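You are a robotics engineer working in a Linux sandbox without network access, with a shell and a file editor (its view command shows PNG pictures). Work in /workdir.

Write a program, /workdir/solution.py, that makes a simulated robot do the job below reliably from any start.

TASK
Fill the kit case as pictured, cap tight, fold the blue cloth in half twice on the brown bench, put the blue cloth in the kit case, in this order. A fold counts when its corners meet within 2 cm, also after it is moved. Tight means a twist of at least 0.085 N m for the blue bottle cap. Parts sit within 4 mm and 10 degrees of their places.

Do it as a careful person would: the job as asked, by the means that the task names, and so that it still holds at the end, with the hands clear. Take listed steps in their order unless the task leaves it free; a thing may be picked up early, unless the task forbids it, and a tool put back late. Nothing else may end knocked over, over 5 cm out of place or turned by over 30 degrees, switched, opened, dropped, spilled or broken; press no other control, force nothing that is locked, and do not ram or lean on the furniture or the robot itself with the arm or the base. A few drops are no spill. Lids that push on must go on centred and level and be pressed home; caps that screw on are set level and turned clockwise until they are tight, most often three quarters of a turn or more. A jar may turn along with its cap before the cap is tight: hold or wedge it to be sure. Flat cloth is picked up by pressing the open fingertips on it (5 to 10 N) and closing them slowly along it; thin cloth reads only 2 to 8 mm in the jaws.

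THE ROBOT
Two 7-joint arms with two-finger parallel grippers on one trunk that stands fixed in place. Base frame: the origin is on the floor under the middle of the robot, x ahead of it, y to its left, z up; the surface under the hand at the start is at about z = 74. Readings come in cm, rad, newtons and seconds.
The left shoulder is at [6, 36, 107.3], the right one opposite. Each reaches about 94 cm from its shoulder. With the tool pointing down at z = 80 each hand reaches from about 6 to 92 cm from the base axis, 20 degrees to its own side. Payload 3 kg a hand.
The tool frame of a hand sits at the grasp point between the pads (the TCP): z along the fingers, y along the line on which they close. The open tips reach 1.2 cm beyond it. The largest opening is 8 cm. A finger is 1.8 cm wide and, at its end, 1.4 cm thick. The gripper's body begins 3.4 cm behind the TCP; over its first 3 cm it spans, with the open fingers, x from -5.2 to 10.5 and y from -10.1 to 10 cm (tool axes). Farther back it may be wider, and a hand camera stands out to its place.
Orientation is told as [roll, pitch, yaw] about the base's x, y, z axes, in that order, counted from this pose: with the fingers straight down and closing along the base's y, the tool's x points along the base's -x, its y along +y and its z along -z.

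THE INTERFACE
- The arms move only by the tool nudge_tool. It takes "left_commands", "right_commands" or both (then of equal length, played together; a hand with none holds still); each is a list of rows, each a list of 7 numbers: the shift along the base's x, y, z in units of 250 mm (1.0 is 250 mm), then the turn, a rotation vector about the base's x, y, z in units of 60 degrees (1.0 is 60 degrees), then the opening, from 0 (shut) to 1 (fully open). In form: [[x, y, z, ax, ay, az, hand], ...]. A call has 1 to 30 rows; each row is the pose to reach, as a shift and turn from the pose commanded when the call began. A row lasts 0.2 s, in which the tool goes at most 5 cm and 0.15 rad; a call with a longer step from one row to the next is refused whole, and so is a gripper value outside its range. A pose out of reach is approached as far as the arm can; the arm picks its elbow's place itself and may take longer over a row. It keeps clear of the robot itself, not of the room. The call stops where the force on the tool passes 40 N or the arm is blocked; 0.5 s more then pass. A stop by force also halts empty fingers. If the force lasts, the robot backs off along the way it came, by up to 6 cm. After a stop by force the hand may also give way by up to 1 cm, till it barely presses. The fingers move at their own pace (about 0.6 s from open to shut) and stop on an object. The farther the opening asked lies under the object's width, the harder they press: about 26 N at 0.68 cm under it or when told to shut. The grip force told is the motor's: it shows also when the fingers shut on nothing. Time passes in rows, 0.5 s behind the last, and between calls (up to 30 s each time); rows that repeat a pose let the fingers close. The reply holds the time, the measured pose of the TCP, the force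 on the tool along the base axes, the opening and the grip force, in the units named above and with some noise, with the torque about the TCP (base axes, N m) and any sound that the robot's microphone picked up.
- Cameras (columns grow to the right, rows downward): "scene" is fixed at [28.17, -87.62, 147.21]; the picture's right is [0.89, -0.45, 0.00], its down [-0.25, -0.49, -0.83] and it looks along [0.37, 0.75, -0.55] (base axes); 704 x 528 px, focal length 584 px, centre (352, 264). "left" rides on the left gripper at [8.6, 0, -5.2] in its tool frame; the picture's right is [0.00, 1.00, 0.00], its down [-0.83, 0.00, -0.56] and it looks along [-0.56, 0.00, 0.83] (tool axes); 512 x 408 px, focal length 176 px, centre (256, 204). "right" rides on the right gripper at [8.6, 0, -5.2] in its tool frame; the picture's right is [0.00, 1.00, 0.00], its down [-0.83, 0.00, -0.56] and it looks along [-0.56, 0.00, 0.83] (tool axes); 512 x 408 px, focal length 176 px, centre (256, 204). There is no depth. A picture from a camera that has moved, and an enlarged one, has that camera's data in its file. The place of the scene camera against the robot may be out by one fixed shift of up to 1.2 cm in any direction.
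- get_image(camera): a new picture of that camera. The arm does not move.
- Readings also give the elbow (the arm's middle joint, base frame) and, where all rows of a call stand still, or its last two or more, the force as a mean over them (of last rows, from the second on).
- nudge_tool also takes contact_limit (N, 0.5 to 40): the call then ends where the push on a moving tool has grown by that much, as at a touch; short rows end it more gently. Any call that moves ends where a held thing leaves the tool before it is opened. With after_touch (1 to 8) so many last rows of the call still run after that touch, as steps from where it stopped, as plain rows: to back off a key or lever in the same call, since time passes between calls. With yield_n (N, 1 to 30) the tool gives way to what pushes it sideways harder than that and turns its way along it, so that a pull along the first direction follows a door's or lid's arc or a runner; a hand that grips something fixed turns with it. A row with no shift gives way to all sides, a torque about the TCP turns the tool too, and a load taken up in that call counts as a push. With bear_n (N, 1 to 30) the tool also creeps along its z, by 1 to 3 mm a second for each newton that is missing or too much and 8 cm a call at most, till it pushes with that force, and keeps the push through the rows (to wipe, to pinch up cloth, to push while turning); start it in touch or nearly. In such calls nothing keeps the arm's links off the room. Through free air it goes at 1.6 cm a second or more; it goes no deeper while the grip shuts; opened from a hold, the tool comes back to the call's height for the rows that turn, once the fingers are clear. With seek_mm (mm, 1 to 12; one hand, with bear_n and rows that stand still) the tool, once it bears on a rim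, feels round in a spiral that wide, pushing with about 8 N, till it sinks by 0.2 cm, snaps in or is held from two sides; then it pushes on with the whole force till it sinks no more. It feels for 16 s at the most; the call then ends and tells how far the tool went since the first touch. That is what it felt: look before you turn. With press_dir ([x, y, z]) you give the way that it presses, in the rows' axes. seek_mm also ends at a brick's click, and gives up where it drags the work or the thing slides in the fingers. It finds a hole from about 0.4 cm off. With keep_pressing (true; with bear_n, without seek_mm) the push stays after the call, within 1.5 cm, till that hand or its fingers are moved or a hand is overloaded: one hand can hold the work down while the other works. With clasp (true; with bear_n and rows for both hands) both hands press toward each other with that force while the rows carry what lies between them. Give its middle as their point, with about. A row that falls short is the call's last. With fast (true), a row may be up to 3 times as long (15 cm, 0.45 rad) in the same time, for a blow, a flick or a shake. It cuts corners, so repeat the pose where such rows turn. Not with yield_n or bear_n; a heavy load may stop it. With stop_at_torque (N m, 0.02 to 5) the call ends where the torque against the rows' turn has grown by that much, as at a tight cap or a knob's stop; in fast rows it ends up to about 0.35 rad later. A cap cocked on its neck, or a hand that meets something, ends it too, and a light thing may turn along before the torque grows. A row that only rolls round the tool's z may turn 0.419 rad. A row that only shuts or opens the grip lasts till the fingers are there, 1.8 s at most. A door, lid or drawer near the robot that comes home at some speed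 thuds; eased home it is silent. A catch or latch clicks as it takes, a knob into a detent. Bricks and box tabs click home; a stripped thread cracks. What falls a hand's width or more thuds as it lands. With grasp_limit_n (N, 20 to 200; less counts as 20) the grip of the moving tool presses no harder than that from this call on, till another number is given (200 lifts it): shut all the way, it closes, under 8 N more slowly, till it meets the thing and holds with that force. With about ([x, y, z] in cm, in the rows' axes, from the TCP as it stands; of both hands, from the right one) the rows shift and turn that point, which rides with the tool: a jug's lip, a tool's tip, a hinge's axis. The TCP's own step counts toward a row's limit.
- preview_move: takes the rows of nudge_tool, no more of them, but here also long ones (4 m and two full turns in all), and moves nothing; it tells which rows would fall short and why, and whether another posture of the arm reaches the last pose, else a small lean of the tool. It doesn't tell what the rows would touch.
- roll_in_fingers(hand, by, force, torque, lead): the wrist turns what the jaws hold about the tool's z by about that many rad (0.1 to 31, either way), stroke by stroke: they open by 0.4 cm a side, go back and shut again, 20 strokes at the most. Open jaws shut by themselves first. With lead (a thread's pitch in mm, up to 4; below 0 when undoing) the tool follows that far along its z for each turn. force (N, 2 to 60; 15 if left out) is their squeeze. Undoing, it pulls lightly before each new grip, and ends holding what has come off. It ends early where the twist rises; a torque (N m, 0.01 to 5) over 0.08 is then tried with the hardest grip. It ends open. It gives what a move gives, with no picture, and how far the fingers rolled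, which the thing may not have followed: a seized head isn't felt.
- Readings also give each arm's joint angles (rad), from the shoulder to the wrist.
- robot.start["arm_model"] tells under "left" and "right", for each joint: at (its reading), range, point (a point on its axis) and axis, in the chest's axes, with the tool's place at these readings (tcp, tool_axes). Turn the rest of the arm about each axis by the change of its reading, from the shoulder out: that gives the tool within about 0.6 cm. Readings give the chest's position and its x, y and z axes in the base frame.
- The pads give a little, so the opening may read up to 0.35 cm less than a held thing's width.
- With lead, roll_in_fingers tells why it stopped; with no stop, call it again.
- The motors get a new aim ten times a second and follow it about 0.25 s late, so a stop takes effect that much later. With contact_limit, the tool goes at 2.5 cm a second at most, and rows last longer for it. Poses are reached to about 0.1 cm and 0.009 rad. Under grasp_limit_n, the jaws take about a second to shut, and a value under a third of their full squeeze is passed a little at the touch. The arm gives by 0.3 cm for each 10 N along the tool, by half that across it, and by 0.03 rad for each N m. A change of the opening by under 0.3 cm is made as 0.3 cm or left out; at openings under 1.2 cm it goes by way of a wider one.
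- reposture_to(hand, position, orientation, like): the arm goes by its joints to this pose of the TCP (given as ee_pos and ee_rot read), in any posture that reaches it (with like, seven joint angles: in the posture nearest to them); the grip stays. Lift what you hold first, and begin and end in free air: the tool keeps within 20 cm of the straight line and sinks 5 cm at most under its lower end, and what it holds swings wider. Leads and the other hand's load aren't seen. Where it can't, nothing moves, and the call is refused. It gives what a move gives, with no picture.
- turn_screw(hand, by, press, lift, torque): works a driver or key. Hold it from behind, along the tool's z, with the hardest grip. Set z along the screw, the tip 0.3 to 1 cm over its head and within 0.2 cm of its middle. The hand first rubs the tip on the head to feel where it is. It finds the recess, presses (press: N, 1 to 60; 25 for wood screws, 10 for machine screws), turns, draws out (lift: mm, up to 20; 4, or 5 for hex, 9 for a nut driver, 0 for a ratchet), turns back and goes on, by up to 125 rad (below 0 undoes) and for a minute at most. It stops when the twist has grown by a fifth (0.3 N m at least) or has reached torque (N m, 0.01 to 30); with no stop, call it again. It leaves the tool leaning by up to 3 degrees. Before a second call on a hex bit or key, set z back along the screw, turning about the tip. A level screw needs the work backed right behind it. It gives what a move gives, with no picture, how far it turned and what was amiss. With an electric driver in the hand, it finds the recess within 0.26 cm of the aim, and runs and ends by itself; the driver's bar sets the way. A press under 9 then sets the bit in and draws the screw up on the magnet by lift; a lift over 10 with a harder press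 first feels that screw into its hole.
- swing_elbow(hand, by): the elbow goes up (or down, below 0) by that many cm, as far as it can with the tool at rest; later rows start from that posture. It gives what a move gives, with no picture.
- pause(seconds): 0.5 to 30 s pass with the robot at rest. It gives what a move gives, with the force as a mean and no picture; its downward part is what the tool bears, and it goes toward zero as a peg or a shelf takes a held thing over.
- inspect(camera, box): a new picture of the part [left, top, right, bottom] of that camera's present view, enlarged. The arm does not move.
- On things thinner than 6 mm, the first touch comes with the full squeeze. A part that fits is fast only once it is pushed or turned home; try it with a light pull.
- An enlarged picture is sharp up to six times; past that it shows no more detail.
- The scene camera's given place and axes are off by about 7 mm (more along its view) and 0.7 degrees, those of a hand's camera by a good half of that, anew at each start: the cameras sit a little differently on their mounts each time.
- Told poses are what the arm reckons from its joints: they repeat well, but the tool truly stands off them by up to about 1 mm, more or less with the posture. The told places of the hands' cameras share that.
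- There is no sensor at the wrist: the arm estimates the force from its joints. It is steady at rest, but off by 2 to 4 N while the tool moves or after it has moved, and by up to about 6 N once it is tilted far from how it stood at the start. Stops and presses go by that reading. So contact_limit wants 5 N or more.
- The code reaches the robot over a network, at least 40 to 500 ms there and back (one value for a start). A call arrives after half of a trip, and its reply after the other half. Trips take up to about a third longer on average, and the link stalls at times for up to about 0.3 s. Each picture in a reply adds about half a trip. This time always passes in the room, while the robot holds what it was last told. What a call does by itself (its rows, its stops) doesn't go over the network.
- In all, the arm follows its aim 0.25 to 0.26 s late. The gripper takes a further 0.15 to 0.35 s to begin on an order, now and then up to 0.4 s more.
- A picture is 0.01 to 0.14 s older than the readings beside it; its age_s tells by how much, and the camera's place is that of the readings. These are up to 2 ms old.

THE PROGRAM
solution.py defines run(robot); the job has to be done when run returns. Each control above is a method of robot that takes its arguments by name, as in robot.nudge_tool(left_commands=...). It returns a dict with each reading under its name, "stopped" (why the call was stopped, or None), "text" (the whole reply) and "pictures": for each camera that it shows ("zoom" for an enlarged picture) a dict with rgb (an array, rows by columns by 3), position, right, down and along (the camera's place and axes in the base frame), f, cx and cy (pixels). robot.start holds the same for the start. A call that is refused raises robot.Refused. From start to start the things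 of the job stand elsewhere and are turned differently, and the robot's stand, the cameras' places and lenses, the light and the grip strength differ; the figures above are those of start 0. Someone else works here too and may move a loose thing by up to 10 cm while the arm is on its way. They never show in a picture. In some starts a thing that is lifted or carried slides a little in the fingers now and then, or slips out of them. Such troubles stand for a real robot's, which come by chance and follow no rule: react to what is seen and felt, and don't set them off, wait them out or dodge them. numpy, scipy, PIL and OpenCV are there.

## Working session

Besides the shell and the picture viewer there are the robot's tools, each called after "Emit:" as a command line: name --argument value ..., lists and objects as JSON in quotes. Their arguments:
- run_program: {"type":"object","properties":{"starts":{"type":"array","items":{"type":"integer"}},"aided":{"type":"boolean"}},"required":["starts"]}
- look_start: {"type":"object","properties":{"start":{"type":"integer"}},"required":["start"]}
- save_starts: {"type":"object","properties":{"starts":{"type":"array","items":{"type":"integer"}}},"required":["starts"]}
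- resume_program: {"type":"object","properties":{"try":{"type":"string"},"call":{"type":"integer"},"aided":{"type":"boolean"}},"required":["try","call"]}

Start 0 reads:
clock: 0.0
left_ee_pos: [48.71, 38.77, 99.65]
left_ee_rot: [0.002, 0.0, -0.002]
left_contact_force: [0.0, 0.0, 0.0]
left_moment: [0.0, 0.0, 0.0]
left_width: 7.99
left_finger_force: 0.0
left_joint angles: [-0.11, -0.257, 0.045, 2.562, 0.014, 0.836, -0.077]
left_elbow: [6.0, 35.59, 140.0]
right_ee_pos: [40.72, -5.53, 107.5]
right_ee_rot: [0.002, -0.002, 0.0]
right_contact_force: [0.0, 0.0, 0.0]
right_moment: [0.0, 0.0, 0.0]
right_width: 7.99
right_finger_force: 0.1
right_joint angles: [0.552, -0.262, 0.161, 2.346, 0.049, 1.054, 0.682]
right_elbow: [5.0, -35.11, 139.9]
chest position: [-0.0, -0.01, 107.3]
chest axes: [[1.0, 0.0, 0.0], [0.0, 1.0, 0.0], [0.0, 0.0, 1.0]]
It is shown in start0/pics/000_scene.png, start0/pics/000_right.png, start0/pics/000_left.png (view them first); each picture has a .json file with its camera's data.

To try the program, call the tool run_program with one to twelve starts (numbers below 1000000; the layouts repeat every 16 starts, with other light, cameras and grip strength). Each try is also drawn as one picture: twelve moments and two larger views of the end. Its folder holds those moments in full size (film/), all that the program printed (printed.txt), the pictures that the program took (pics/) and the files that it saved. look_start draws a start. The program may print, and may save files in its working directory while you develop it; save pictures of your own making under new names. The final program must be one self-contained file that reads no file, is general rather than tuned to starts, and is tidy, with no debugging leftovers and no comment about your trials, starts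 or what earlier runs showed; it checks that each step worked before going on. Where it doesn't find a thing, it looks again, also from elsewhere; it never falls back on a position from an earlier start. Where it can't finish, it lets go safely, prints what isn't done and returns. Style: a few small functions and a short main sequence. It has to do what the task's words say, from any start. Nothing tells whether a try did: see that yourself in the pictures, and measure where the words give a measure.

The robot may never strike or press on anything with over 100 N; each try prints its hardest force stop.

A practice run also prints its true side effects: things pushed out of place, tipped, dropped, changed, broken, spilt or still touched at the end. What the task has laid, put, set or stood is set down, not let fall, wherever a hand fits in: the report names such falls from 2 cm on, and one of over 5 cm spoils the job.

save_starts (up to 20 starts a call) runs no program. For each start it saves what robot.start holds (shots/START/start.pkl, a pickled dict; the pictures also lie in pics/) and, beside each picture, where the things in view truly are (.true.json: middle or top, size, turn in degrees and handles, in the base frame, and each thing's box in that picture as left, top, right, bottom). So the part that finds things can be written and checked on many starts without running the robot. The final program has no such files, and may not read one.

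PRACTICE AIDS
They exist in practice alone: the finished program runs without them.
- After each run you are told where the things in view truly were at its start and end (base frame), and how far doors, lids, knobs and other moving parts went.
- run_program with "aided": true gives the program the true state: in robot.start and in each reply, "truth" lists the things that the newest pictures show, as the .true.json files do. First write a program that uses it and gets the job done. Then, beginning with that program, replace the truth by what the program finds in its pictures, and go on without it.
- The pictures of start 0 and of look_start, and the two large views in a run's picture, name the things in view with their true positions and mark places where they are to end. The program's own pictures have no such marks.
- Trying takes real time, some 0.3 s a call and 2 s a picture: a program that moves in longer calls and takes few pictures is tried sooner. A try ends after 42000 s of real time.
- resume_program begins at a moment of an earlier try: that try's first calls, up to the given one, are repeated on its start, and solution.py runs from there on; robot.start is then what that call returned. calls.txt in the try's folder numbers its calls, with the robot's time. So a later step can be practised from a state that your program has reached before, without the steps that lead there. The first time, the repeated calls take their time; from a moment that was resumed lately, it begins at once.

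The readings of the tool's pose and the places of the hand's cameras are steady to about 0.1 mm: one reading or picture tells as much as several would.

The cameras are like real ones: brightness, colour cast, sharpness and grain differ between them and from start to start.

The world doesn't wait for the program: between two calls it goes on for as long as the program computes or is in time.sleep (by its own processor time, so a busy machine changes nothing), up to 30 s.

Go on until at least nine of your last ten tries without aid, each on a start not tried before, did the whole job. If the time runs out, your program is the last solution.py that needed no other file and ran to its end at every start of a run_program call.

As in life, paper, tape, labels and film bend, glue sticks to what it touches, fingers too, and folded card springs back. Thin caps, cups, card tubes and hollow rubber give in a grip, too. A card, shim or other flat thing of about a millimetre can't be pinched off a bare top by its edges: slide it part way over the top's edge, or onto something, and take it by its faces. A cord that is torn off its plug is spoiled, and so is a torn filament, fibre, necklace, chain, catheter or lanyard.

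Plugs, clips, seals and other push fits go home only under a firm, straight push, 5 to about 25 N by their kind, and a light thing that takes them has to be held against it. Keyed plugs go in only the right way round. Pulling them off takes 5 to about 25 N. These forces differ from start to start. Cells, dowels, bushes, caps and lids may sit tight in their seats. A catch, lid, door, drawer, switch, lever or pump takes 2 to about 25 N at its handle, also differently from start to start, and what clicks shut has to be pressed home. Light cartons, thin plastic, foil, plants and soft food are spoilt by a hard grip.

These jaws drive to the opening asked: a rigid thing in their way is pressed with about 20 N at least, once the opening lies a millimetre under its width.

```bash
cd /workdir && ls -laR . | head -50 && cat start0/pics/*.json | head -100; nproc; python3 -c "import cv2, scipy, numpy; print(cv2.__version__, scipy.__version__, numpy.__version__)"
```

```text
.:
total 16
drwxr-xr-x  4 agent agent 4096 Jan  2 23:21 .
drwxr-xr-x 22 root  root  4096 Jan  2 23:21 ..
drwxr-xr-x  2 agent agent 4096 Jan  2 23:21 pics
drwxr-xr-x  3 agent agent 4096 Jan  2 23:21 start0

./pics:
total 8
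drwxr-xr-x 2 agent agent 4096 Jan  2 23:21 .
drwxr-xr-x 4 agent agent 4096 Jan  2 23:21 ..

./start0:
total 12
drwxr-xr-x 3 agent agent 4096 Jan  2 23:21 .
drwxr-xr-x 4 agent agent 4096 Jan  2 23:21 ..
drwxr-xr-x 2 agent agent 4096 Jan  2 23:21 pics

./start0/pics:
total 984
drwxr-xr-x 2 agent agent   4096 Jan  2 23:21 .
drwxr-xr-x 3 agent agent   4096 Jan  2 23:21 ..
-rw-r--r-- 1 agent agent    192 Jan  1  1970 000_left.json
-rw-r--r-- 1 agent agent 311416 Jan  1  1970 000_left.png
-rw-r--r-- 1 agent agent    191 Jan  1  1970 000_right.json
-rw-r--r-- 1 agent agent 229644 Jan  1  1970 000_right.png
-rw-r--r-- 1 agent agent    196 Jan  1  1970 000_scene.json
-rw-r--r-- 1 agent agent 436338 Jan  1  1970 000_scene.png
{"position": [39.95, 38.69, 104.92], "right": [0.0029, 1.0, 0.0028], "down": [0.8264, -0.0041, 0.5629], "along": [0.563, 0.0007, -0.8265], "f": 175.7, "cx": 256.0, "cy": 204.0, "age_s": 0.041}{"position": [32.19, -5.43, 112.68], "right": [0.001, 1.0, 0.0038], "down": [0.8257, -0.003, 0.5643], "along": [0.5643, 0.0025, -0.8256], "f": 175.7, "cx": 256.0, "cy": 204.0, "age_s": 0.035}{"position": [28.17, -87.62, 147.21], "right": [0.8947, -0.4466, 0.0], "down": [-0.2463, -0.4935, -0.8341], "along": [0.3725, 0.7463, -0.5516], "f": 584.0, "cx": 352.0, "cy": 264.0, "age_s": 0.05}2
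4.12.0 1.16.1 2.3.5
```

View /workdir/start0/pics/000_scene.png

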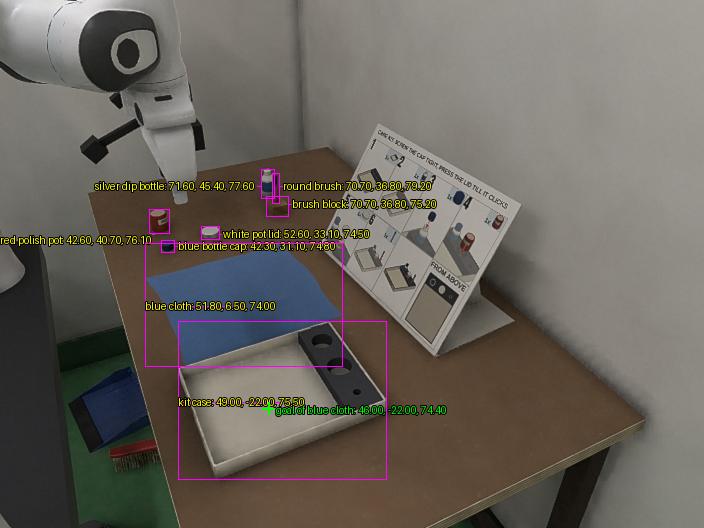

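View /workdir/start0/pics/000_right.png

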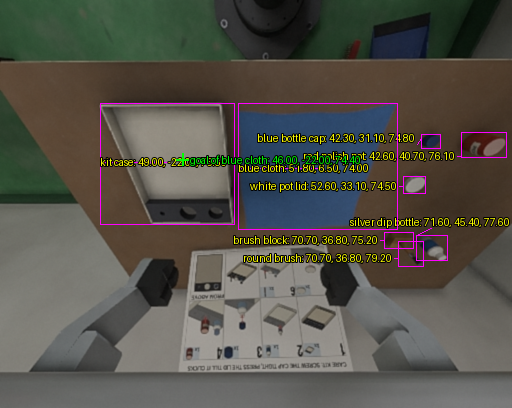

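View /workdir/start0/pics/000_left.png

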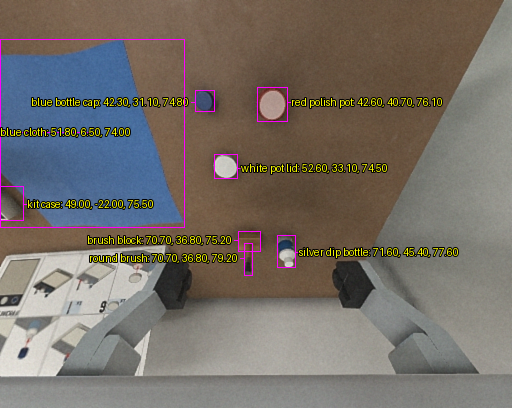

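Emit:
save_starts --starts '[0,1,2,3,4,5,6,7,8,9,10,11,12,13,14,15]'

```text
shots/0: start.pkl, pics/000_scene.true.json, pics/000_right.true.json, pics/000_left.true.json
shots/1: start.pkl, pics/000_scene.true.json, pics/000_right.true.json, pics/000_left.true.json
shots/2: start.pkl, pics/000_scene.true.json, pics/000_right.true.json, pics/000_left.true.json
shots/3: start.pkl, pics/000_scene.true.json, pics/000_right.true.json, pics/000_left.true.json
shots/4: start.pkl, pics/000_scene.true.json, pics/000_right.true.json, pics/000_left.true.json
shots/5: start.pkl, pics/000_scene.true.json, pics/000_right.true.json, pics/000_left.true.json
shots/6: start.pkl, pics/000_scene.true.json, pics/000_right.true.json, pics/000_left.true.json
shots/7: start.pkl, pics/000_scene.true.json, pics/000_right.true.json, pics/000_left.true.json
shots/8: start.pkl, pics/000_scene.true.json, pics/000_right.true.json, pics/000_left.true.json
shots/9: start.pkl, pics/000_scene.true.json, pics/000_right.true.json, pics/000_left.true.json
shots/10: start.pkl, pics/000_scene.true.json, pics/000_right.true.json, pics/000_left.true.json
shots/11: start.pkl, pics/000_scene.true.json, pics/000_right.true.json, pics/000_left.true.json
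shots/12: start.pkl, pics/000_scene.true.json, pics/000_right.true.json, pics/000_left.true.json
shots/13: start.pkl, pics/000_scene.true.json, pics/000_right.true.json, pics/000_left.true.json
shots/14: start.pkl, pics/000_scene.true.json, pics/000_right.true.json, pics/000_left.true.json
shots/15: start.pkl, pics/000_scene.true.json, pics/000_right.true.json, pics/000_left.true.json
```

```bash
cd /workdir && ls -R shots | head -40; cat shots/0/pics/*scene.true.json; python3 -c "
import pickle
d=pickle.load(open('shots/0/start.pkl','rb'))
for k,v in d.items():
    if k!='pictures': print(k, v)
print({k:{a:(b if a!='rgb' else b.shape) for a,b in v.items()} for k,v in d['pictures'].items()})
"
```

```text
shots:
0
1
10
11
12
13
14
15
2
3
4
5
6
7
8
9

shots/0:
pics
start.pkl

shots/0/pics:
000_left.json
000_left.png
000_left.true.json
000_right.json
000_right.png
000_right.true.json
000_scene.json
000_scene.png
000_scene.true.json

shots/1:
pics
start.pkl

shots/1/pics:
000_left.json
000_left.png
{"time_s": 0.0, "things": [{"name": "silver dip bottle", "centre": [71.6, 45.4, 77.6], "size": [3.5, 3.4, 7.2], "yaw": 162.0, "tilt": 0, "foot_top_z": [74.0, 81.2], "box": [261, 169, 274, 198]}, {"name": "red polish pot", "centre": [42.6, 40.7, 76.1], "size": [4.0, 3.9, 4.3], "yaw": 57.0, "tilt": 0, "foot_top_z": [74.0, 78.3], "box": [149, 209, 169, 233]}, {"name": "round brush", "centre": [70.7, 36.8, 79.2], "size": [1.5, 1.5, 9.4], "yaw": 89.0, "tilt": 0, "foot_top_z": [74.5, 83.9], "box": [272, 173, 279, 203]}, {"name": "blue bottle cap", "centre": [42.3, 31.1, 74.8], "size": [2.5, 2.5, 1.6], "yaw": 29.0, "tilt": 0, "foot_top_z": [74.0, 75.6], "box": [161, 240, 174, 252]}, {"name": "white pot lid", "centre": [52.6, 33.1, 74.5], "size": [4.1, 4.1, 1.0], "yaw": 79.0, "tilt": 0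, "foot_top_z": [74.0, 75.0], "box": [201, 226, 219, 239]}, {"name": "blue cloth", "centre": [51.8, 6.5, 74.0], "corners": [[35.5, 21.6, 74.1], [36.8, -8.7, 74.1], [67.1, -8.0, 74.1], [65.9, 22.2, 74.1]], "top_z": 74.1, "own_corners": [[35.5, 21.6, 74.1], [36.8, -8.7, 74.1], [67.1, -8.0, 74.1], [65.9, 22.2, 74.1]], "lies_open": 1.0, "box": [145, 243, 342, 366]}, {"name": "brown bench", "top": [64.0, 8.0, 74.0], "size": [118.0, 68.0], "yaw": -90.0}, {"name": "kit case", "top": [46.0, -22.0, 74.4], "size": [20.7, 20.7], "yaw": -90.0}, {"name": "brush block", "centre": [70.7, 36.8, 75.2], "size": [5.0, 4.0, 2.5], "yaw": -91.0, "tilt": 0, "foot_top_z": [74.0, 76.5], "box": [266, 196, 288, 216]}, {"name": "kit case", "centre": [49.0, -22.0, 75.5], "size": [21.5, 27.5, 3.0], "yaw": -90.0, "tilt": 0, "foot_top_z": [74.0, 77.0], "box": [178, 321, 386, 479]}]}stopped None
text clock: 0.0
left_ee_pos: [48.71, 38.77, 99.65]
left_ee_rot: [0.002, 0.0, -0.002]
left_contact_force: [0.0, 0.0, 0.0]
left_moment: [0.0, 0.0, 0.0]
left_width: 7.99
left_finger_force: 0.0
left_joint angles: [-0.11, -0.257, 0.045, 2.562, 0.014, 0.836, -0.077]
left_elbow: [6.0, 35.59, 140.0]
right_ee_pos: [40.72, -5.53, 107.5]
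right_ee_rot: [0.002, -0.002, 0.0]
right_contact_force: [0.0, 0.0, 0.0]
right_moment: [0.0, 0.0, 0.0]
right_width: 7.99
right_finger_force: 0.1
right_joint angles: [0.552, -0.262, 0.161, 2.346, 0.049, 1.054, 0.682]
right_elbow: [5.0, -35.11, 139.9]
chest position: [-0.0, -0.01, 107.3]
chest axes: [[1.0, 0.0, 0.0], [0.0, 1.0, 0.0], [0.0, 0.0, 1.0]]
clock 0.0
left_ee_pos [48.71, 38.77, 99.65]
left_ee_rot [0.002, 0.0, -0.002]
left_contact_force [0.0, 0.0, 0.0]
left_moment [0.0, 0.0, 0.0]
left_width 7.99
left_finger_force 0.0
left_joint angles [-0.11, -0.257, 0.045, 2.562, 0.014, 0.836, -0.077]
left_elbow [6.0, 35.59, 140.0]
right_ee_pos [40.72, -5.53, 107.5]
right_ee_rot [0.002, -0.002, 0.0]
right_contact_force [0.0, 0.0, 0.0]
right_moment [0.0, 0.0, 0.0]
right_width 7.99
right_finger_force 0.1
right_joint angles [0.552, -0.262, 0.161, 2.346, 0.049, 1.054, 0.682]
right_elbow [5.0, -35.11, 139.9]
chest position [-0.0, -0.01, 107.3]
chest axes [[1.0, 0.0, 0.0], [0.0, 1.0, 0.0], [0.0, 0.0, 1.0]]
arm_model {'left': {'at': [-0.10943, -0.25639, 0.04555, 2.56145, 0.01361, 0.83636, -0.07697], 'range': [[-2.86234, 2.86234], [-1.72788, 1.72788], [-2.86234, 2.86234], [0.10472, 3.03687], [-2.86234, 2.86234], [-0.57596, 3.12414], [-3.64774, 2.07694]], 'point': [[6.0, 36.0, 0.0], [6.0, 36.0, 0.0], [-1.97, 35.12, 30.57], [6.0, 35.62, 32.66], [39.94, 38.07, 13.04], [39.94, 38.07, 13.04], [48.71, 38.74, 2.34]], 'axis': [[0.0, 0.0, -1.0], [-0.1092, 0.994, 0.0], [0.2521, 0.0277, -0.9673], [-0.0654, 0.9978, 0.0115], [-0.7401, -0.0562, 0.6702], [-0.0744, 0.9972, 0.0015], [0.0002, -0.0015, 1.0]], 'slides': [False, False, False, False, False, False, False], 'tcp': [48.71, 38.76, -7.66], 'tool_axes': [[-1.0, 0.0024, 0.0002], [0.0024, 1.0, 0.0015], [-0.0002, 0.0015, -1.0]]}, 'right': {'at': [0.55117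, -0.2625, 0.16022, 2.34537, 0.04852, 1.05383, 0.6826], 'range': [[-2.86234, 2.86234], [-1.72788, 1.72788], [-2.86234, 2.86234], [0.10472, 3.03687], [-2.86234, 2.86234], [-0.57596, 3.12414], [-3.64774, 2.07694]], 'point': [[6.0, -36.0, 0.0], [6.0, -36.0, 0.0], [-0.98, -40.29, 30.52], [5.03, -35.05, 32.63], [33.86, -11.11, 20.89], [33.86, -11.11, 20.89], [40.71, -5.54, 10.21]], 'axis': [[0.0, 0.0, 1.0], [-0.5237, 0.8519, 0.0], [-0.221, -0.1359, 0.9658], [-0.6482, 0.7604, -0.0414], [0.6754, 0.549, -0.4924], [-0.6303, 0.7763, 0.0009], [0.001, 0.002, -1.0]], 'slides': [False, False, False, False, False, False, False], 'tcp': [40.72, -5.52, 0.21], 'tool_axes': [[-1.0, 0.0005, -0.001], [0.0005, 1.0, 0.002], [0.001, 0.002, -1.0]]}}
{'scene': {'position': array([ 28.17, -87.62, 147.21]), 'right': array([ 0.8947, -0.4466,  0.    ]), 'down': array([-0.2463, -0.4935, -0.8341]), 'along': array([ 0.3725,  0.7463, -0.5516]), 'f': 584.0, 'cx': 352.0, 'cy': 264.0, 'age_s': 0.05, 'rgb': (528, 704, 3)}, 'right': {'position': array([ 32.19,  -5.43, 112.68]), 'right': array([0.001 , 1.    , 0.0038]), 'down': array([ 0.8257, -0.003 ,  0.5643]), 'along': array([ 0.5643,  0.0025, -0.8256]), 'f': 175.7, 'cx': 256.0, 'cy': 204.0, 'age_s': 0.035, 'rgb': (408, 512, 3)}, 'left': {'position': array([ 39.95,  38.69, 104.92]), 'right': array([0.0029, 1.    , 0.0028]), 'down': array([ 0.8264, -0.0041,  0.5629]), 'along': array([ 5.630e-01,  7.000e-04, -8.265e-01]), 'f': 175.7, 'cx': 256.0, 'cy': 204.0, 'age_s': 0.041, 'rgb': (408, 512, 3)}}
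```

```bash
cd /workdir && mkdir -p tmp && cat > tmp/ov.py <<'E'
import pickle, json, numpy as np, cv2
for cam in ['scene','left','right']:
    ims=[]
    for s in range(16):
        d=pickle.load(open(f'shots/{s}/start.pkl','rb'))
        im=d['pictures'][cam]['rgb'][:,:,::-1].copy()
        cv2.putText(im,str(s),(5,25),0,1,(0,255,255),2)
        ims.append(im)
    for k in range(4):
        cv2.imwrite(f'tmp/ov_{cam}_{k}.png',np.vstack([np.hstack(ims[4*k:4*k+2]),np.hstack(ims[4*k+2:4*k+4])]))
for s in range(16):
    d=pickle.load(open(f'shots/{s}/start.pkl','rb'))
    print('==',s,d['left_ee_pos'],d['right_ee_pos'],d['pictures']['scene']['position'],d['pictures']['scene']['f'],d['pictures']['left']['f'],d['chest position'])
    th={}
    for cam in ['scene','left','right']:
        for t in json.load(open(f'shots/{s}/pics/000_{cam}.true.json'))['things']:
            th[t['name']+('_top' if 'top' in t else '')]=t
    for k,t in sorted(th.items()):
        print('   ',k,t.get('centre',t.get('top')),t.get('size',t.get('corners')),t.get('yaw'),t.get('foot_top_z'))
E
python3 tmp/ov.py
```

```text
== 0 [48.71, 38.77, 99.65] [40.72, -5.53, 107.5] [ 28.17 -87.62 147.21] 584.0 175.7 [-0.0, -0.01, 107.3]
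    blue bottle cap [42.3, 31.1, 74.8] [2.5, 2.5, 1.6] 29.0 [74.0, 75.6]
    blue cloth [51.8, 6.5, 74.0] [[35.5, 21.6, 74.1], [36.8, -8.7, 74.1], [67.1, -8.0, 74.1], [65.9, 22.2, 74.1]] None None
    brown bench_top [64.0, 8.0, 74.0] [118.0, 68.0] -90.0 None
    brush block [70.7, 36.8, 75.2] [5.0, 4.0, 2.5] -91.0 [74.0, 76.5]
    kit case [49.0, -22.0, 75.5] [21.5, 27.5, 3.0] -90.0 [74.0, 77.0]
    kit case_top [46.0, -22.0, 74.4] [20.7, 20.7] -90.0 None
    red polish pot [42.6, 40.7, 76.1] [4.0, 3.9, 4.3] 57.0 [74.0, 78.3]
    round brush [70.7, 36.8, 79.2] [1.5, 1.5, 9.4] 89.0 [74.5, 83.9]
    silver dip bottle [71.6, 45.4, 77.6] [3.5, 3.4, 7.2] 162.0 [74.0, 81.2]
    white pot lid [52.6, 33.1, 74.5] [4.1, 4.1, 1.0] 79.0 [74.0, 75.0]
== 1 [45.63, 26.17, 99.02] [59.82, -24.37, 105.46] [ -35.44 -179.18  215.78] 725.3 175.7 [0.02, 0.02, 107.27]
    blue bottle cap [52.2, 22.5, 74.8] [2.5, 2.5, 1.6] 43.0 [74.0, 75.6]
    blue cloth [60.6, -1.2, 74.0] [[44.3, 13.9, 74.1], [45.5, -16.3, 74.1], [75.9, -15.7, 74.1], [74.7, 14.5, 74.1]] None None
    brown bench_top [79.0, -2.0, 74.0] [118.0, 68.0] -90.0 None
    brush block [71.9, 18.4, 75.2] [5.0, 4.0, 2.5] -110.0 [74.0, 76.5]
    kit case [64.0, -32.0, 75.5] [21.5, 27.5, 3.0] -90.0 [74.0, 77.0]
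    kit case_top [61.0, -32.0, 74.4] [20.7, 20.7] -90.0 None
    red polish pot [65.5, 22.0, 76.1] [4.0, 3.9, 4.3] 85.0 [74.0, 78.3]
    round brush [71.9, 18.4, 79.2] [1.5, 1.5, 9.4] 70.0 [74.5, 83.9]
    silver dip bottle [55.4, 30.1, 77.6] [3.5, 3.4, 7.2] 78.0 [74.0, 81.2]
    white pot lid [76.3, 31.2, 74.5] [4.1, 4.1, 1.0] -166.0 [74.0, 75.0]
== 2 [56.88, 31.44, 105.7] [61.49, -13.18, 102.72] [ 13.79   7.32 198.82] 635.7 175.7 [-0.0, -0.01, 107.32]
    blue bottle cap [45.2, 17.8, 74.8] [2.5, 2.5, 1.6] 147.0 [74.0, 75.6]
    blue cloth [47.2, -3.1, 74.0] [[30.1, 11.1, 74.1], [33.0, -19.0, 74.1], [63.3, -16.7, 74.1], [60.4, 13.4, 74.1]] None None
    brown bench_top [59.0, -2.0, 74.0] [118.0, 68.0] -90.0 None
    brush block [58.3, 29.7, 75.2] [5.0, 4.0, 2.5] -108.0 [74.0, 76.5]
    care kit leaflet [77.1, 8.0, 87.3] [42.0, 19.3, 26.5] -101.0 [74.0, 100.5]
    kit case [44.0, -32.0, 75.5] [21.5, 27.5, 3.0] -90.0 [74.0, 77.0]
    kit case_top [41.0, -32.0, 74.4] [20.7, 20.7] -90.0 None
    red polish pot [39.1, 20.5, 76.1] [4.0, 3.9, 4.3] -105.0 [74.0, 78.3]
    round brush [58.3, 29.7, 79.2] [1.5, 1.5, 9.4] 72.0 [74.5, 83.9]
    silver dip bottle [42.5, 35.9, 77.6] [3.5, 3.4, 7.2] 15.0 [74.0, 81.2]
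    white pot lid [51.2, 25.2, 74.5] [4.1, 4.1, 1.0] -174.0 [74.0, 75.0]
== 3 [49.21, 32.68, 102.01] [40.8, -4.59, 104.71] [  -0.71 -133.83  124.74] 725.3 175.7 [0.01, -0.01, 107.3]
    blue bottle cap [64.9, 40.7, 74.8] [2.5, 2.5, 1.6] 70.0 [74.0, 75.6]
    blue cloth [57.2, 5.3, 74.0] [[40.7, 20.2, 74.1], [42.4, -10.1, 74.1], [72.7, -9.0, 74.1], [71.1, 21.2, 74.1]] None None
    brown bench_top [64.0, 3.0, 74.0] [118.0, 68.0] -90.0 None
    brush block [51.9, 34.2, 75.2] [5.0, 4.0, 2.5] -61.0 [74.0, 76.5]
    kit case [49.0, -27.0, 75.5] [21.5, 27.5, 3.0] -90.0 [74.0, 77.0]
    kit case_top [46.0, -27.0, 74.4] [20.7, 20.7] -90.0 None
    red polish pot [69.7, 16.2, 76.2] [4.0, 3.9, 4.3] 85.0 [74.1, 78.4]
    round brush [51.9, 34.2, 79.2] [1.5, 1.5, 9.4] 119.0 [74.5, 83.9]
    silver dip bottle [39.7, 26.0, 77.6] [3.5, 3.4, 7.2] 147.0 [74.0, 81.2]
    white pot lid [40.7, 39.1, 74.5] [4.1, 4.1, 1.0] 68.0 [74.0, 75.0]
== 4 [44.56, 30.04, 98.12] [62.36, -13.06, 105.98] [  2.43 -81.2  150.19] 645.0 175.7 [0.0, -0.0, 107.31]
    blue bottle cap [57.8, 27.0, 74.8] [2.5, 2.5, 1.6] -94.0 [74.0, 75.6]
    blue cloth [49.1, 2.2, 74.0] [[33.4, 17.9, 74.1], [33.5, -12.3, 74.1], [63.8, -12.9, 74.1], [63.8, 17.4, 74.1]] None None
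    brown bench_top [64.0, 3.0, 74.0] [118.0, 68.0] -90.0 None
    brush block [58.8, 34.0, 75.2] [5.0, 4.0, 2.5] -83.0 [74.0, 76.5]
    care kit leaflet [85.4, 14.3, 87.3] [42.0, 19.3, 26.5] -95.0 [74.0, 100.5]
    kit case [49.0, -27.0, 75.5] [21.5, 27.5, 3.0] -90.0 [74.0, 77.0]
    kit case_top [46.0, -27.0, 74.4] [20.7, 20.7] -90.0 None
    red polish pot [51.6, 26.2, 76.1] [4.0, 3.9, 4.3] -141.0 [74.0, 78.3]
    round brush [58.8, 34.0, 79.2] [1.5, 1.5, 9.4] 97.0 [74.5, 83.9]
    silver dip bottle [42.5, 38.1, 77.6] [3.5, 3.4, 7.2] -62.0 [74.0, 81.2]
    white pot lid [41.2, 30.8, 74.5] [4.1, 4.1, 1.0] 141.0 [74.0, 75.0]
== 5 [54.28, 34.13, 106.13] [60.86, -18.94, 104.3] [ 14.72 -99.73 128.63] 518.7 175.7 [0.0, 0.02, 107.31]
    blue bottle cap [68.2, 19.9, 74.8] [2.5, 2.5, 1.6] -161.0 [74.0, 75.6]
    blue cloth [60.0, -1.9, 74.0] [[43.7, 13.2, 74.1], [45.0, -17.1, 74.1], [75.3, -16.4, 74.1], [74.1, 13.9, 74.1]] None None
    brown bench_top [69.0, -2.0, 74.0] [118.0, 68.0] -90.0 None
    brush block [54.9, 28.1, 75.2] [5.0, 4.0, 2.5] -97.0 [74.0, 76.5]
    care kit leaflet [88.3, 3.4, 87.3] [42.0, 19.3, 26.5] -96.0 [74.0, 100.5]
    kit case [54.0, -32.0, 75.5] [21.5, 27.5, 3.0] -90.0 [74.0, 77.0]
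    kit case_top [51.0, -32.0, 74.4] [20.7, 20.7] -90.0 None
    red polish pot [71.7, 29.1, 76.1] [4.0, 3.9, 4.3] -112.0 [74.0, 78.3]
    round brush [54.9, 28.1, 79.2] [1.5, 1.5, 9.4] 83.0 [74.5, 83.9]
    silver dip bottle [51.9, 21.5, 77.6] [3.5, 3.4, 7.2] 180.0 [74.0, 81.2]
    white pot lid [49.5, 36.3, 74.5] [4.1, 4.1, 1.0] -71.0 [74.0, 75.0]
== 6 [48.7, 21.86, 99.81] [49.9, -20.66, 104.43] [   1.61 -115.84  173.45] 725.3 175.7 [0.0, 0.02, 107.29]
    blue bottle cap [33.7, 19.5, 74.8] [2.5, 2.5, 1.6] 112.0 [74.0, 75.6]
    blue cloth [42.4, -1.1, 74.0] [[26.3, 14.2, 74.1], [27.2, -16.0, 74.1], [57.5, -15.8, 74.1], [56.7, 14.5, 74.1]] None None
    brown bench_top [59.0, -2.0, 74.0] [118.0, 68.0] -90.0 None
    brush block [65.8, 28.8, 75.2] [5.0, 4.0, 2.5] -67.0 [74.0, 76.5]
    care kit leaflet [77.3, -9.7, 87.3] [42.0, 19.3, 26.5] -85.0 [74.0, 100.5]
    kit case [44.0, -32.0, 75.5] [21.5, 27.5, 3.0] -90.0 [74.0, 77.0]
    kit case_top [41.0, -32.0, 74.4] [20.7, 20.7] -90.0 None
    red polish pot [47.6, 25.9, 76.1] [4.0, 3.9, 4.3] 19.0 [74.0, 78.3]
    round brush [65.8, 28.8, 79.2] [1.5, 1.5, 9.4] 113.0 [74.5, 83.9]
    silver dip bottle [42.4, 17.3, 77.6] [3.5, 3.4, 7.2] 95.0 [74.0, 81.2]
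    white pot lid [74.7, 17.6, 74.5] [4.1, 4.1, 1.0] -156.0 [74.0, 75.0]
== 7 [43.26, 27.97, 103.13] [65.73, -11.17, 104.1] [ -8.23   0.39 148.51] 359.3 175.7 [-0.02, -0.0, 107.3]
    blue bottle cap [48.4, 21.5, 74.8] [2.5, 2.5, 1.6] -63.0 [74.0, 75.6]
    blue cloth [36.0, 3.5, 74.0] [[19.8, 18.6, 74.1], [20.9, -11.6, 74.1], [51.3, -11.0, 74.1], [50.1, 19.2, 74.1]] None None
    brown bench_top [54.0, 3.0, 74.0] [118.0, 68.0] -90.0 None
    brush block [59.0, 23.6, 75.2] [5.0, 4.0, 2.5] -99.0 [74.0, 76.5]
    care kit leaflet [76.8, -5.4, 87.3] [42.0, 19.3, 26.5] -91.0 [74.0, 100.5]
    kit case [39.0, -27.0, 75.5] [21.5, 27.5, 3.0] -90.0 [74.0, 77.0]
    kit case_top [36.0, -27.0, 74.4] [20.7, 20.7] -90.0 None
    red polish pot [33.7, 35.4, 76.1] [4.0, 3.9, 4.3] 39.0 [74.0, 78.3]
    round brush [59.0, 23.6, 79.2] [1.5, 1.5, 9.4] 81.0 [74.5, 83.9]
    silver dip bottle [37.9, 48.3, 77.6] [3.5, 3.4, 7.2] 138.0 [74.0, 81.2]
    white pot lid [31.5, 24.7, 74.5] [4.1, 4.1, 1.0] -101.0 [74.0, 75.0]
== 8 [53.66, 34.48, 98.98] [53.64, -21.84, 105.92] [   7.14 -100.01  118.55] 509.5 175.7 [0.01, 0.01, 107.29]
    blue bottle cap [42.1, 16.7, 74.8] [2.5, 2.5, 1.6] 82.0 [74.0, 75.6]
    blue cloth [56.9, -2.9, 74.0] [[41.0, 12.6, 74.1], [41.5, -17.7, 74.1], [71.9, -17.8, 74.1], [71.4, 12.5, 74.1]] None None
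    brown bench_top [69.0, -2.0, 74.0] [118.0, 68.0] -90.0 None
    brush block [74.3, 18.1, 75.2] [5.0, 4.0, 2.5] -109.0 [74.0, 76.5]
    care kit leaflet [87.7, -13.6, 87.3] [42.0, 19.3, 26.5] -102.0 [74.0, 100.5]
    kit case [54.0, -32.0, 75.5] [21.5, 27.5, 3.0] -90.0 [74.0, 77.0]
    kit case_top [51.0, -32.0, 74.4] [20.7, 20.7] -90.0 None
    red polish pot [53.3, 19.0, 76.1] [4.0, 3.9, 4.3] 121.0 [74.0, 78.3]
    round brush [74.3, 18.1, 79.2] [1.5, 1.5, 9.4] 71.0 [74.5, 83.9]
    silver dip bottle [47.5, 26.4, 77.6] [3.5, 3.4, 7.2] -97.0 [74.0, 81.2]
    white pot lid [69.8, 35.3, 74.5] [4.1, 4.1, 1.0] 95.0 [74.0, 75.0]
== 9 [56.79, 25.52, 99.24] [55.6, -23.53, 106.28] [ -11.84 -120.5   148.38] 725.3 175.7 [-0.01, -0.0, 107.3]
    blue bottle cap [56.7, 24.3, 74.8] [2.5, 2.5, 1.6] -17.0 [74.0, 75.6]
    blue cloth [57.1, -3.5, 74.0] [[39.9, 10.6, 74.1], [43.0, -19.5, 74.1], [73.3, -17.0, 74.1], [70.2, 13.1, 74.1]] None None
    brown bench_top [69.0, -2.0, 74.0] [118.0, 68.0] -90.0 None
    brush block [71.7, 18.7, 75.2] [5.0, 4.0, 2.5] -76.0 [74.0, 76.5]
    care kit leaflet [88.0, 1.1, 87.3] [42.0, 19.3, 26.5] -89.0 [74.0, 100.5]
    kit case [54.0, -32.0, 75.5] [21.5, 27.5, 3.0] -90.0 [74.0, 77.0]
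    kit case_top [51.0, -32.0, 74.4] [20.7, 20.7] -90.0 None
    red polish pot [38.3, 24.6, 76.1] [4.0, 3.9, 4.3] -163.0 [74.0, 78.3]
    round brush [71.7, 18.7, 79.2] [1.5, 1.5, 9.4] 104.0 [74.5, 83.9]
    silver dip bottle [47.3, 23.5, 77.6] [3.5, 3.4, 7.2] 160.0 [74.0, 81.2]
    white pot lid [64.1, 21.4, 74.5] [4.1, 4.1, 1.0] -71.0 [74.0, 75.0]
== 10 [43.12, 46.01, 102.49] [48.34, -4.36, 104.16] [ -8.03   1.01 148.78] 347.8 175.7 [0.0, -0.0, 107.29]
    blue bottle cap [42.9, 53.5, 74.8] [2.5, 2.5, 1.6] 52.0 [74.0, 75.6]
    blue cloth [53.0, 6.7, 74.0] [[36.9, 22.0, 74.1], [37.7, -8.2, 74.1], [68.1, -8.0, 74.1], [67.3, 22.2, 74.1]] None None
    brown bench_top [64.0, 8.0, 74.0] [118.0, 68.0] -90.0 None
    brush block [51.5, 39.3, 75.2] [5.0, 4.0, 2.5] -84.0 [74.0, 76.5]
    kit case [49.0, -22.0, 75.5] [21.5, 27.5, 3.0] -90.0 [74.0, 77.0]
    kit case_top [46.0, -22.0, 74.4] [20.7, 20.7] -90.0 None
    red polish pot [48.9, 32.5, 76.1] [4.0, 3.9, 4.3] -74.0 [74.0, 78.3]
    round brush [51.5, 39.3, 79.2] [1.5, 1.5, 9.4] 96.0 [74.5, 83.9]
    silver dip bottle [39.0, 36.8, 77.6] [3.5, 3.4, 7.2] -144.0 [74.0, 81.2]
    white pot lid [35.7, 28.7, 74.5] [4.1, 4.1, 1.0] -115.0 [74.0, 75.0]
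== 11 [52.6, 37.05, 100.49] [62.53, -17.58, 102.35] [ -7.85  -0.23 148.92] 300.6 175.7 [-0.01, -0.01, 107.29]
    blue bottle cap [47.8, 33.0, 74.8] [2.5, 2.5, 1.6] 84.0 [74.0, 75.6]
    blue cloth [46.6, -3.7, 74.0] [[29.9, 10.9, 74.1], [32.0, -19.3, 74.1], [62.3, -17.8, 74.1], [60.2, 12.4, 74.1]] None None
    brown bench_top [59.0, -2.0, 74.0] [118.0, 68.0] -90.0 None
    brush block [64.6, 17.7, 75.2] [5.0, 4.0, 2.5] -108.0 [74.0, 76.5]
    care kit leaflet [78.2, -11.0, 87.3] [42.0, 19.3, 26.5] -97.0 [74.0, 100.5]
    kit case [44.0, -32.0, 75.5] [21.5, 27.5, 3.0] -90.0 [74.0, 77.0]
    kit case_top [41.0, -32.0, 74.4] [20.7, 20.7] -90.0 None
    red polish pot [34.4, 24.6, 76.1] [4.0, 3.9, 4.3] -80.0 [74.0, 78.3]
    round brush [64.6, 17.7, 79.2] [1.5, 1.5, 9.4] 72.0 [74.5, 83.9]
    silver dip bottle [42.0, 29.3, 77.6] [3.5, 3.4, 7.2] -95.0 [74.0, 81.2]
    white pot lid [54.4, 28.5, 74.5] [4.1, 4.1, 1.0] -67.0 [74.0, 75.0]
== 12 [61.5, 24.88, 101.89] [59.99, -20.29, 108.31] [ 10.6  -85.88 160.69] 575.6 175.7 [-0.01, -0.0, 107.3]
    blue bottle cap [58.5, 32.6, 74.8] [2.5, 2.5, 1.6] -101.0 [74.0, 75.6]
    blue cloth [49.7, -7.0, 74.0] [[31.3, 5.4, 74.1], [37.2, -24.3, 74.1], [67.1, -18.9, 74.1], [61.2, 10.8, 74.1]] None None
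    brown bench_top [64.0, -7.0, 74.0] [118.0, 68.0] -90.0 None
    brush block [70.7, 20.5, 75.2] [5.0, 4.0, 2.5] -113.0 [74.0, 76.5]
    care kit leaflet [84.4, -12.3, 87.3] [42.0, 19.3, 26.5] -87.0 [74.0, 100.5]
    kit case [49.0, -37.0, 75.5] [21.5, 27.5, 3.0] -90.0 [74.0, 77.0]
    kit case_top [46.0, -37.0, 74.4] [20.7, 20.7] -90.0 None
    red polish pot [48.7, 21.5, 76.1] [4.0, 3.9, 4.3] 161.0 [74.0, 78.3]
    round brush [70.7, 20.5, 79.2] [1.5, 1.5, 9.4] 67.0 [74.5, 83.9]
    silver dip bottle [64.6, 27.9, 77.6] [3.5, 3.4, 7.2] -18.0 [74.0, 81.2]
    white pot lid [44.9, 28.4, 74.5] [4.1, 4.1, 1.0] -148.0 [74.0, 75.0]
== 13 [47.76, 33.99, 102.99] [49.8, -17.74, 100.02] [ 28.1   -5.82 200.84] 588.8 175.7 [-0.01, 0.0, 107.31]
    blue bottle cap [47.2, 21.2, 74.8] [2.5, 2.5, 1.6] 39.0 [74.0, 75.6]
    blue cloth [57.0, -3.2, 74.0] [[39.2, 10.1, 74.1], [43.6, -19.8, 74.1], [73.7, -16.0, 74.1], [69.4, 13.9, 74.1]] None None
    brown bench_top [69.0, -2.0, 74.0] [118.0, 68.0] -90.0 None
    brush block [63.9, 19.2, 75.2] [5.0, 4.0, 2.5] -85.0 [74.0, 76.5]
    kit case [54.0, -32.0, 75.5] [21.5, 27.5, 3.0] -90.0 [74.0, 77.0]
    kit case_top [51.0, -32.0, 74.4] [20.7, 20.7] -90.0 None
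    red polish pot [53.9, 23.8, 76.1] [4.0, 3.9, 4.3] -135.0 [74.0, 78.3]
    round brush [63.9, 19.2, 79.2] [1.5, 1.5, 9.4] 95.0 [74.5, 83.9]
    silver dip bottle [49.0, 33.3, 77.6] [3.5, 3.4, 7.2] 43.0 [74.0, 81.2]
    white pot lid [64.6, 34.8, 74.5] [4.1, 4.1, 1.0] 169.0 [74.0, 75.0]
== 14 [54.68, 35.08, 108.6] [55.14, -14.31, 101.94] [   2.56 -103.63  119.96] 602.7 175.7 [-0.0, 0.02, 107.3]
    blue bottle cap [31.4, 29.9, 74.8] [2.5, 2.5, 1.6] -59.0 [74.0, 75.6]
    blue cloth [43.3, 0.8, 74.0] [[27.0, -13.0, 74.1], [57.3, -15.0, 74.1], [58.7, 15.3, 74.1], [28.4, 17.2, 74.1]] None None
    brown bench_top [54.0, -2.0, 74.0] [118.0, 68.0] -90.0 None
    brush block [51.0, 27.1, 75.2] [5.0, 4.0, 2.5] -82.0 [74.0, 76.5]
    care kit leaflet [70.1, -4.0, 87.3] [42.0, 19.3, 26.5] -90.0 [74.0, 100.5]
    kit case [39.0, -32.0, 75.5] [21.5, 27.5, 3.0] -90.0 [74.0, 77.0]
    kit case_top [36.0, -32.0, 74.4] [20.7, 20.7] -90.0 None
    red polish pot [58.5, 36.8, 76.1] [4.0, 3.9, 4.3] 177.0 [74.0, 78.3]
    round brush [51.0, 27.1, 79.2] [1.5, 1.5, 9.4] 98.0 [74.5, 83.9]
    silver dip bottle [62.7, 29.0, 77.6] [3.5, 3.4, 7.2] -15.0 [74.0, 81.2]
    white pot lid [40.1, 24.7, 74.5] [4.1, 4.1, 1.0] -43.0 [74.0, 75.0]
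== 15 [47.8, 31.86, 101.71] [62.8, -22.35, 103.26] [ -1.82 -11.69 199.13] 597.7 175.7 [0.01, -0.01, 107.3]
    blue bottle cap [33.4, 16.9, 74.8] [2.5, 2.5, 1.6] -130.0 [74.0, 75.6]
    blue cloth [41.8, -2.0, 74.0] [[24.9, 12.4, 74.1], [27.4, -17.7, 74.1], [57.7, -15.8, 74.1], [55.2, 14.3, 74.1]] None None
    brown bench_top [54.0, -2.0, 74.0] [118.0, 68.0] -90.0 None
    brush block [58.0, 19.9, 75.2] [5.0, 4.0, 2.5] -92.0 [74.0, 76.5]
    care kit leaflet [73.2, -14.8, 87.3] [42.0, 19.3, 26.5] -95.0 [74.0, 100.5]
    kit case [39.0, -32.0, 75.5] [21.5, 27.5, 3.0] -90.0 [74.0, 77.0]
    kit case_top [36.0, -32.0, 74.4] [20.7, 20.7] -90.0 None
    red polish pot [40.8, 33.1, 76.1] [4.0, 3.9, 4.3] 111.0 [74.0, 78.3]
    round brush [58.0, 19.9, 79.2] [1.5, 1.5, 9.4] 88.0 [74.5, 83.9]
    silver dip bottle [58.3, 35.1, 77.6] [3.5, 3.4, 7.2] 6.0 [74.0, 81.2]
    white pot lid [25.6, 20.6, 74.5] [4.1, 4.1, 1.0] 136.0 [74.0, 75.0]
```

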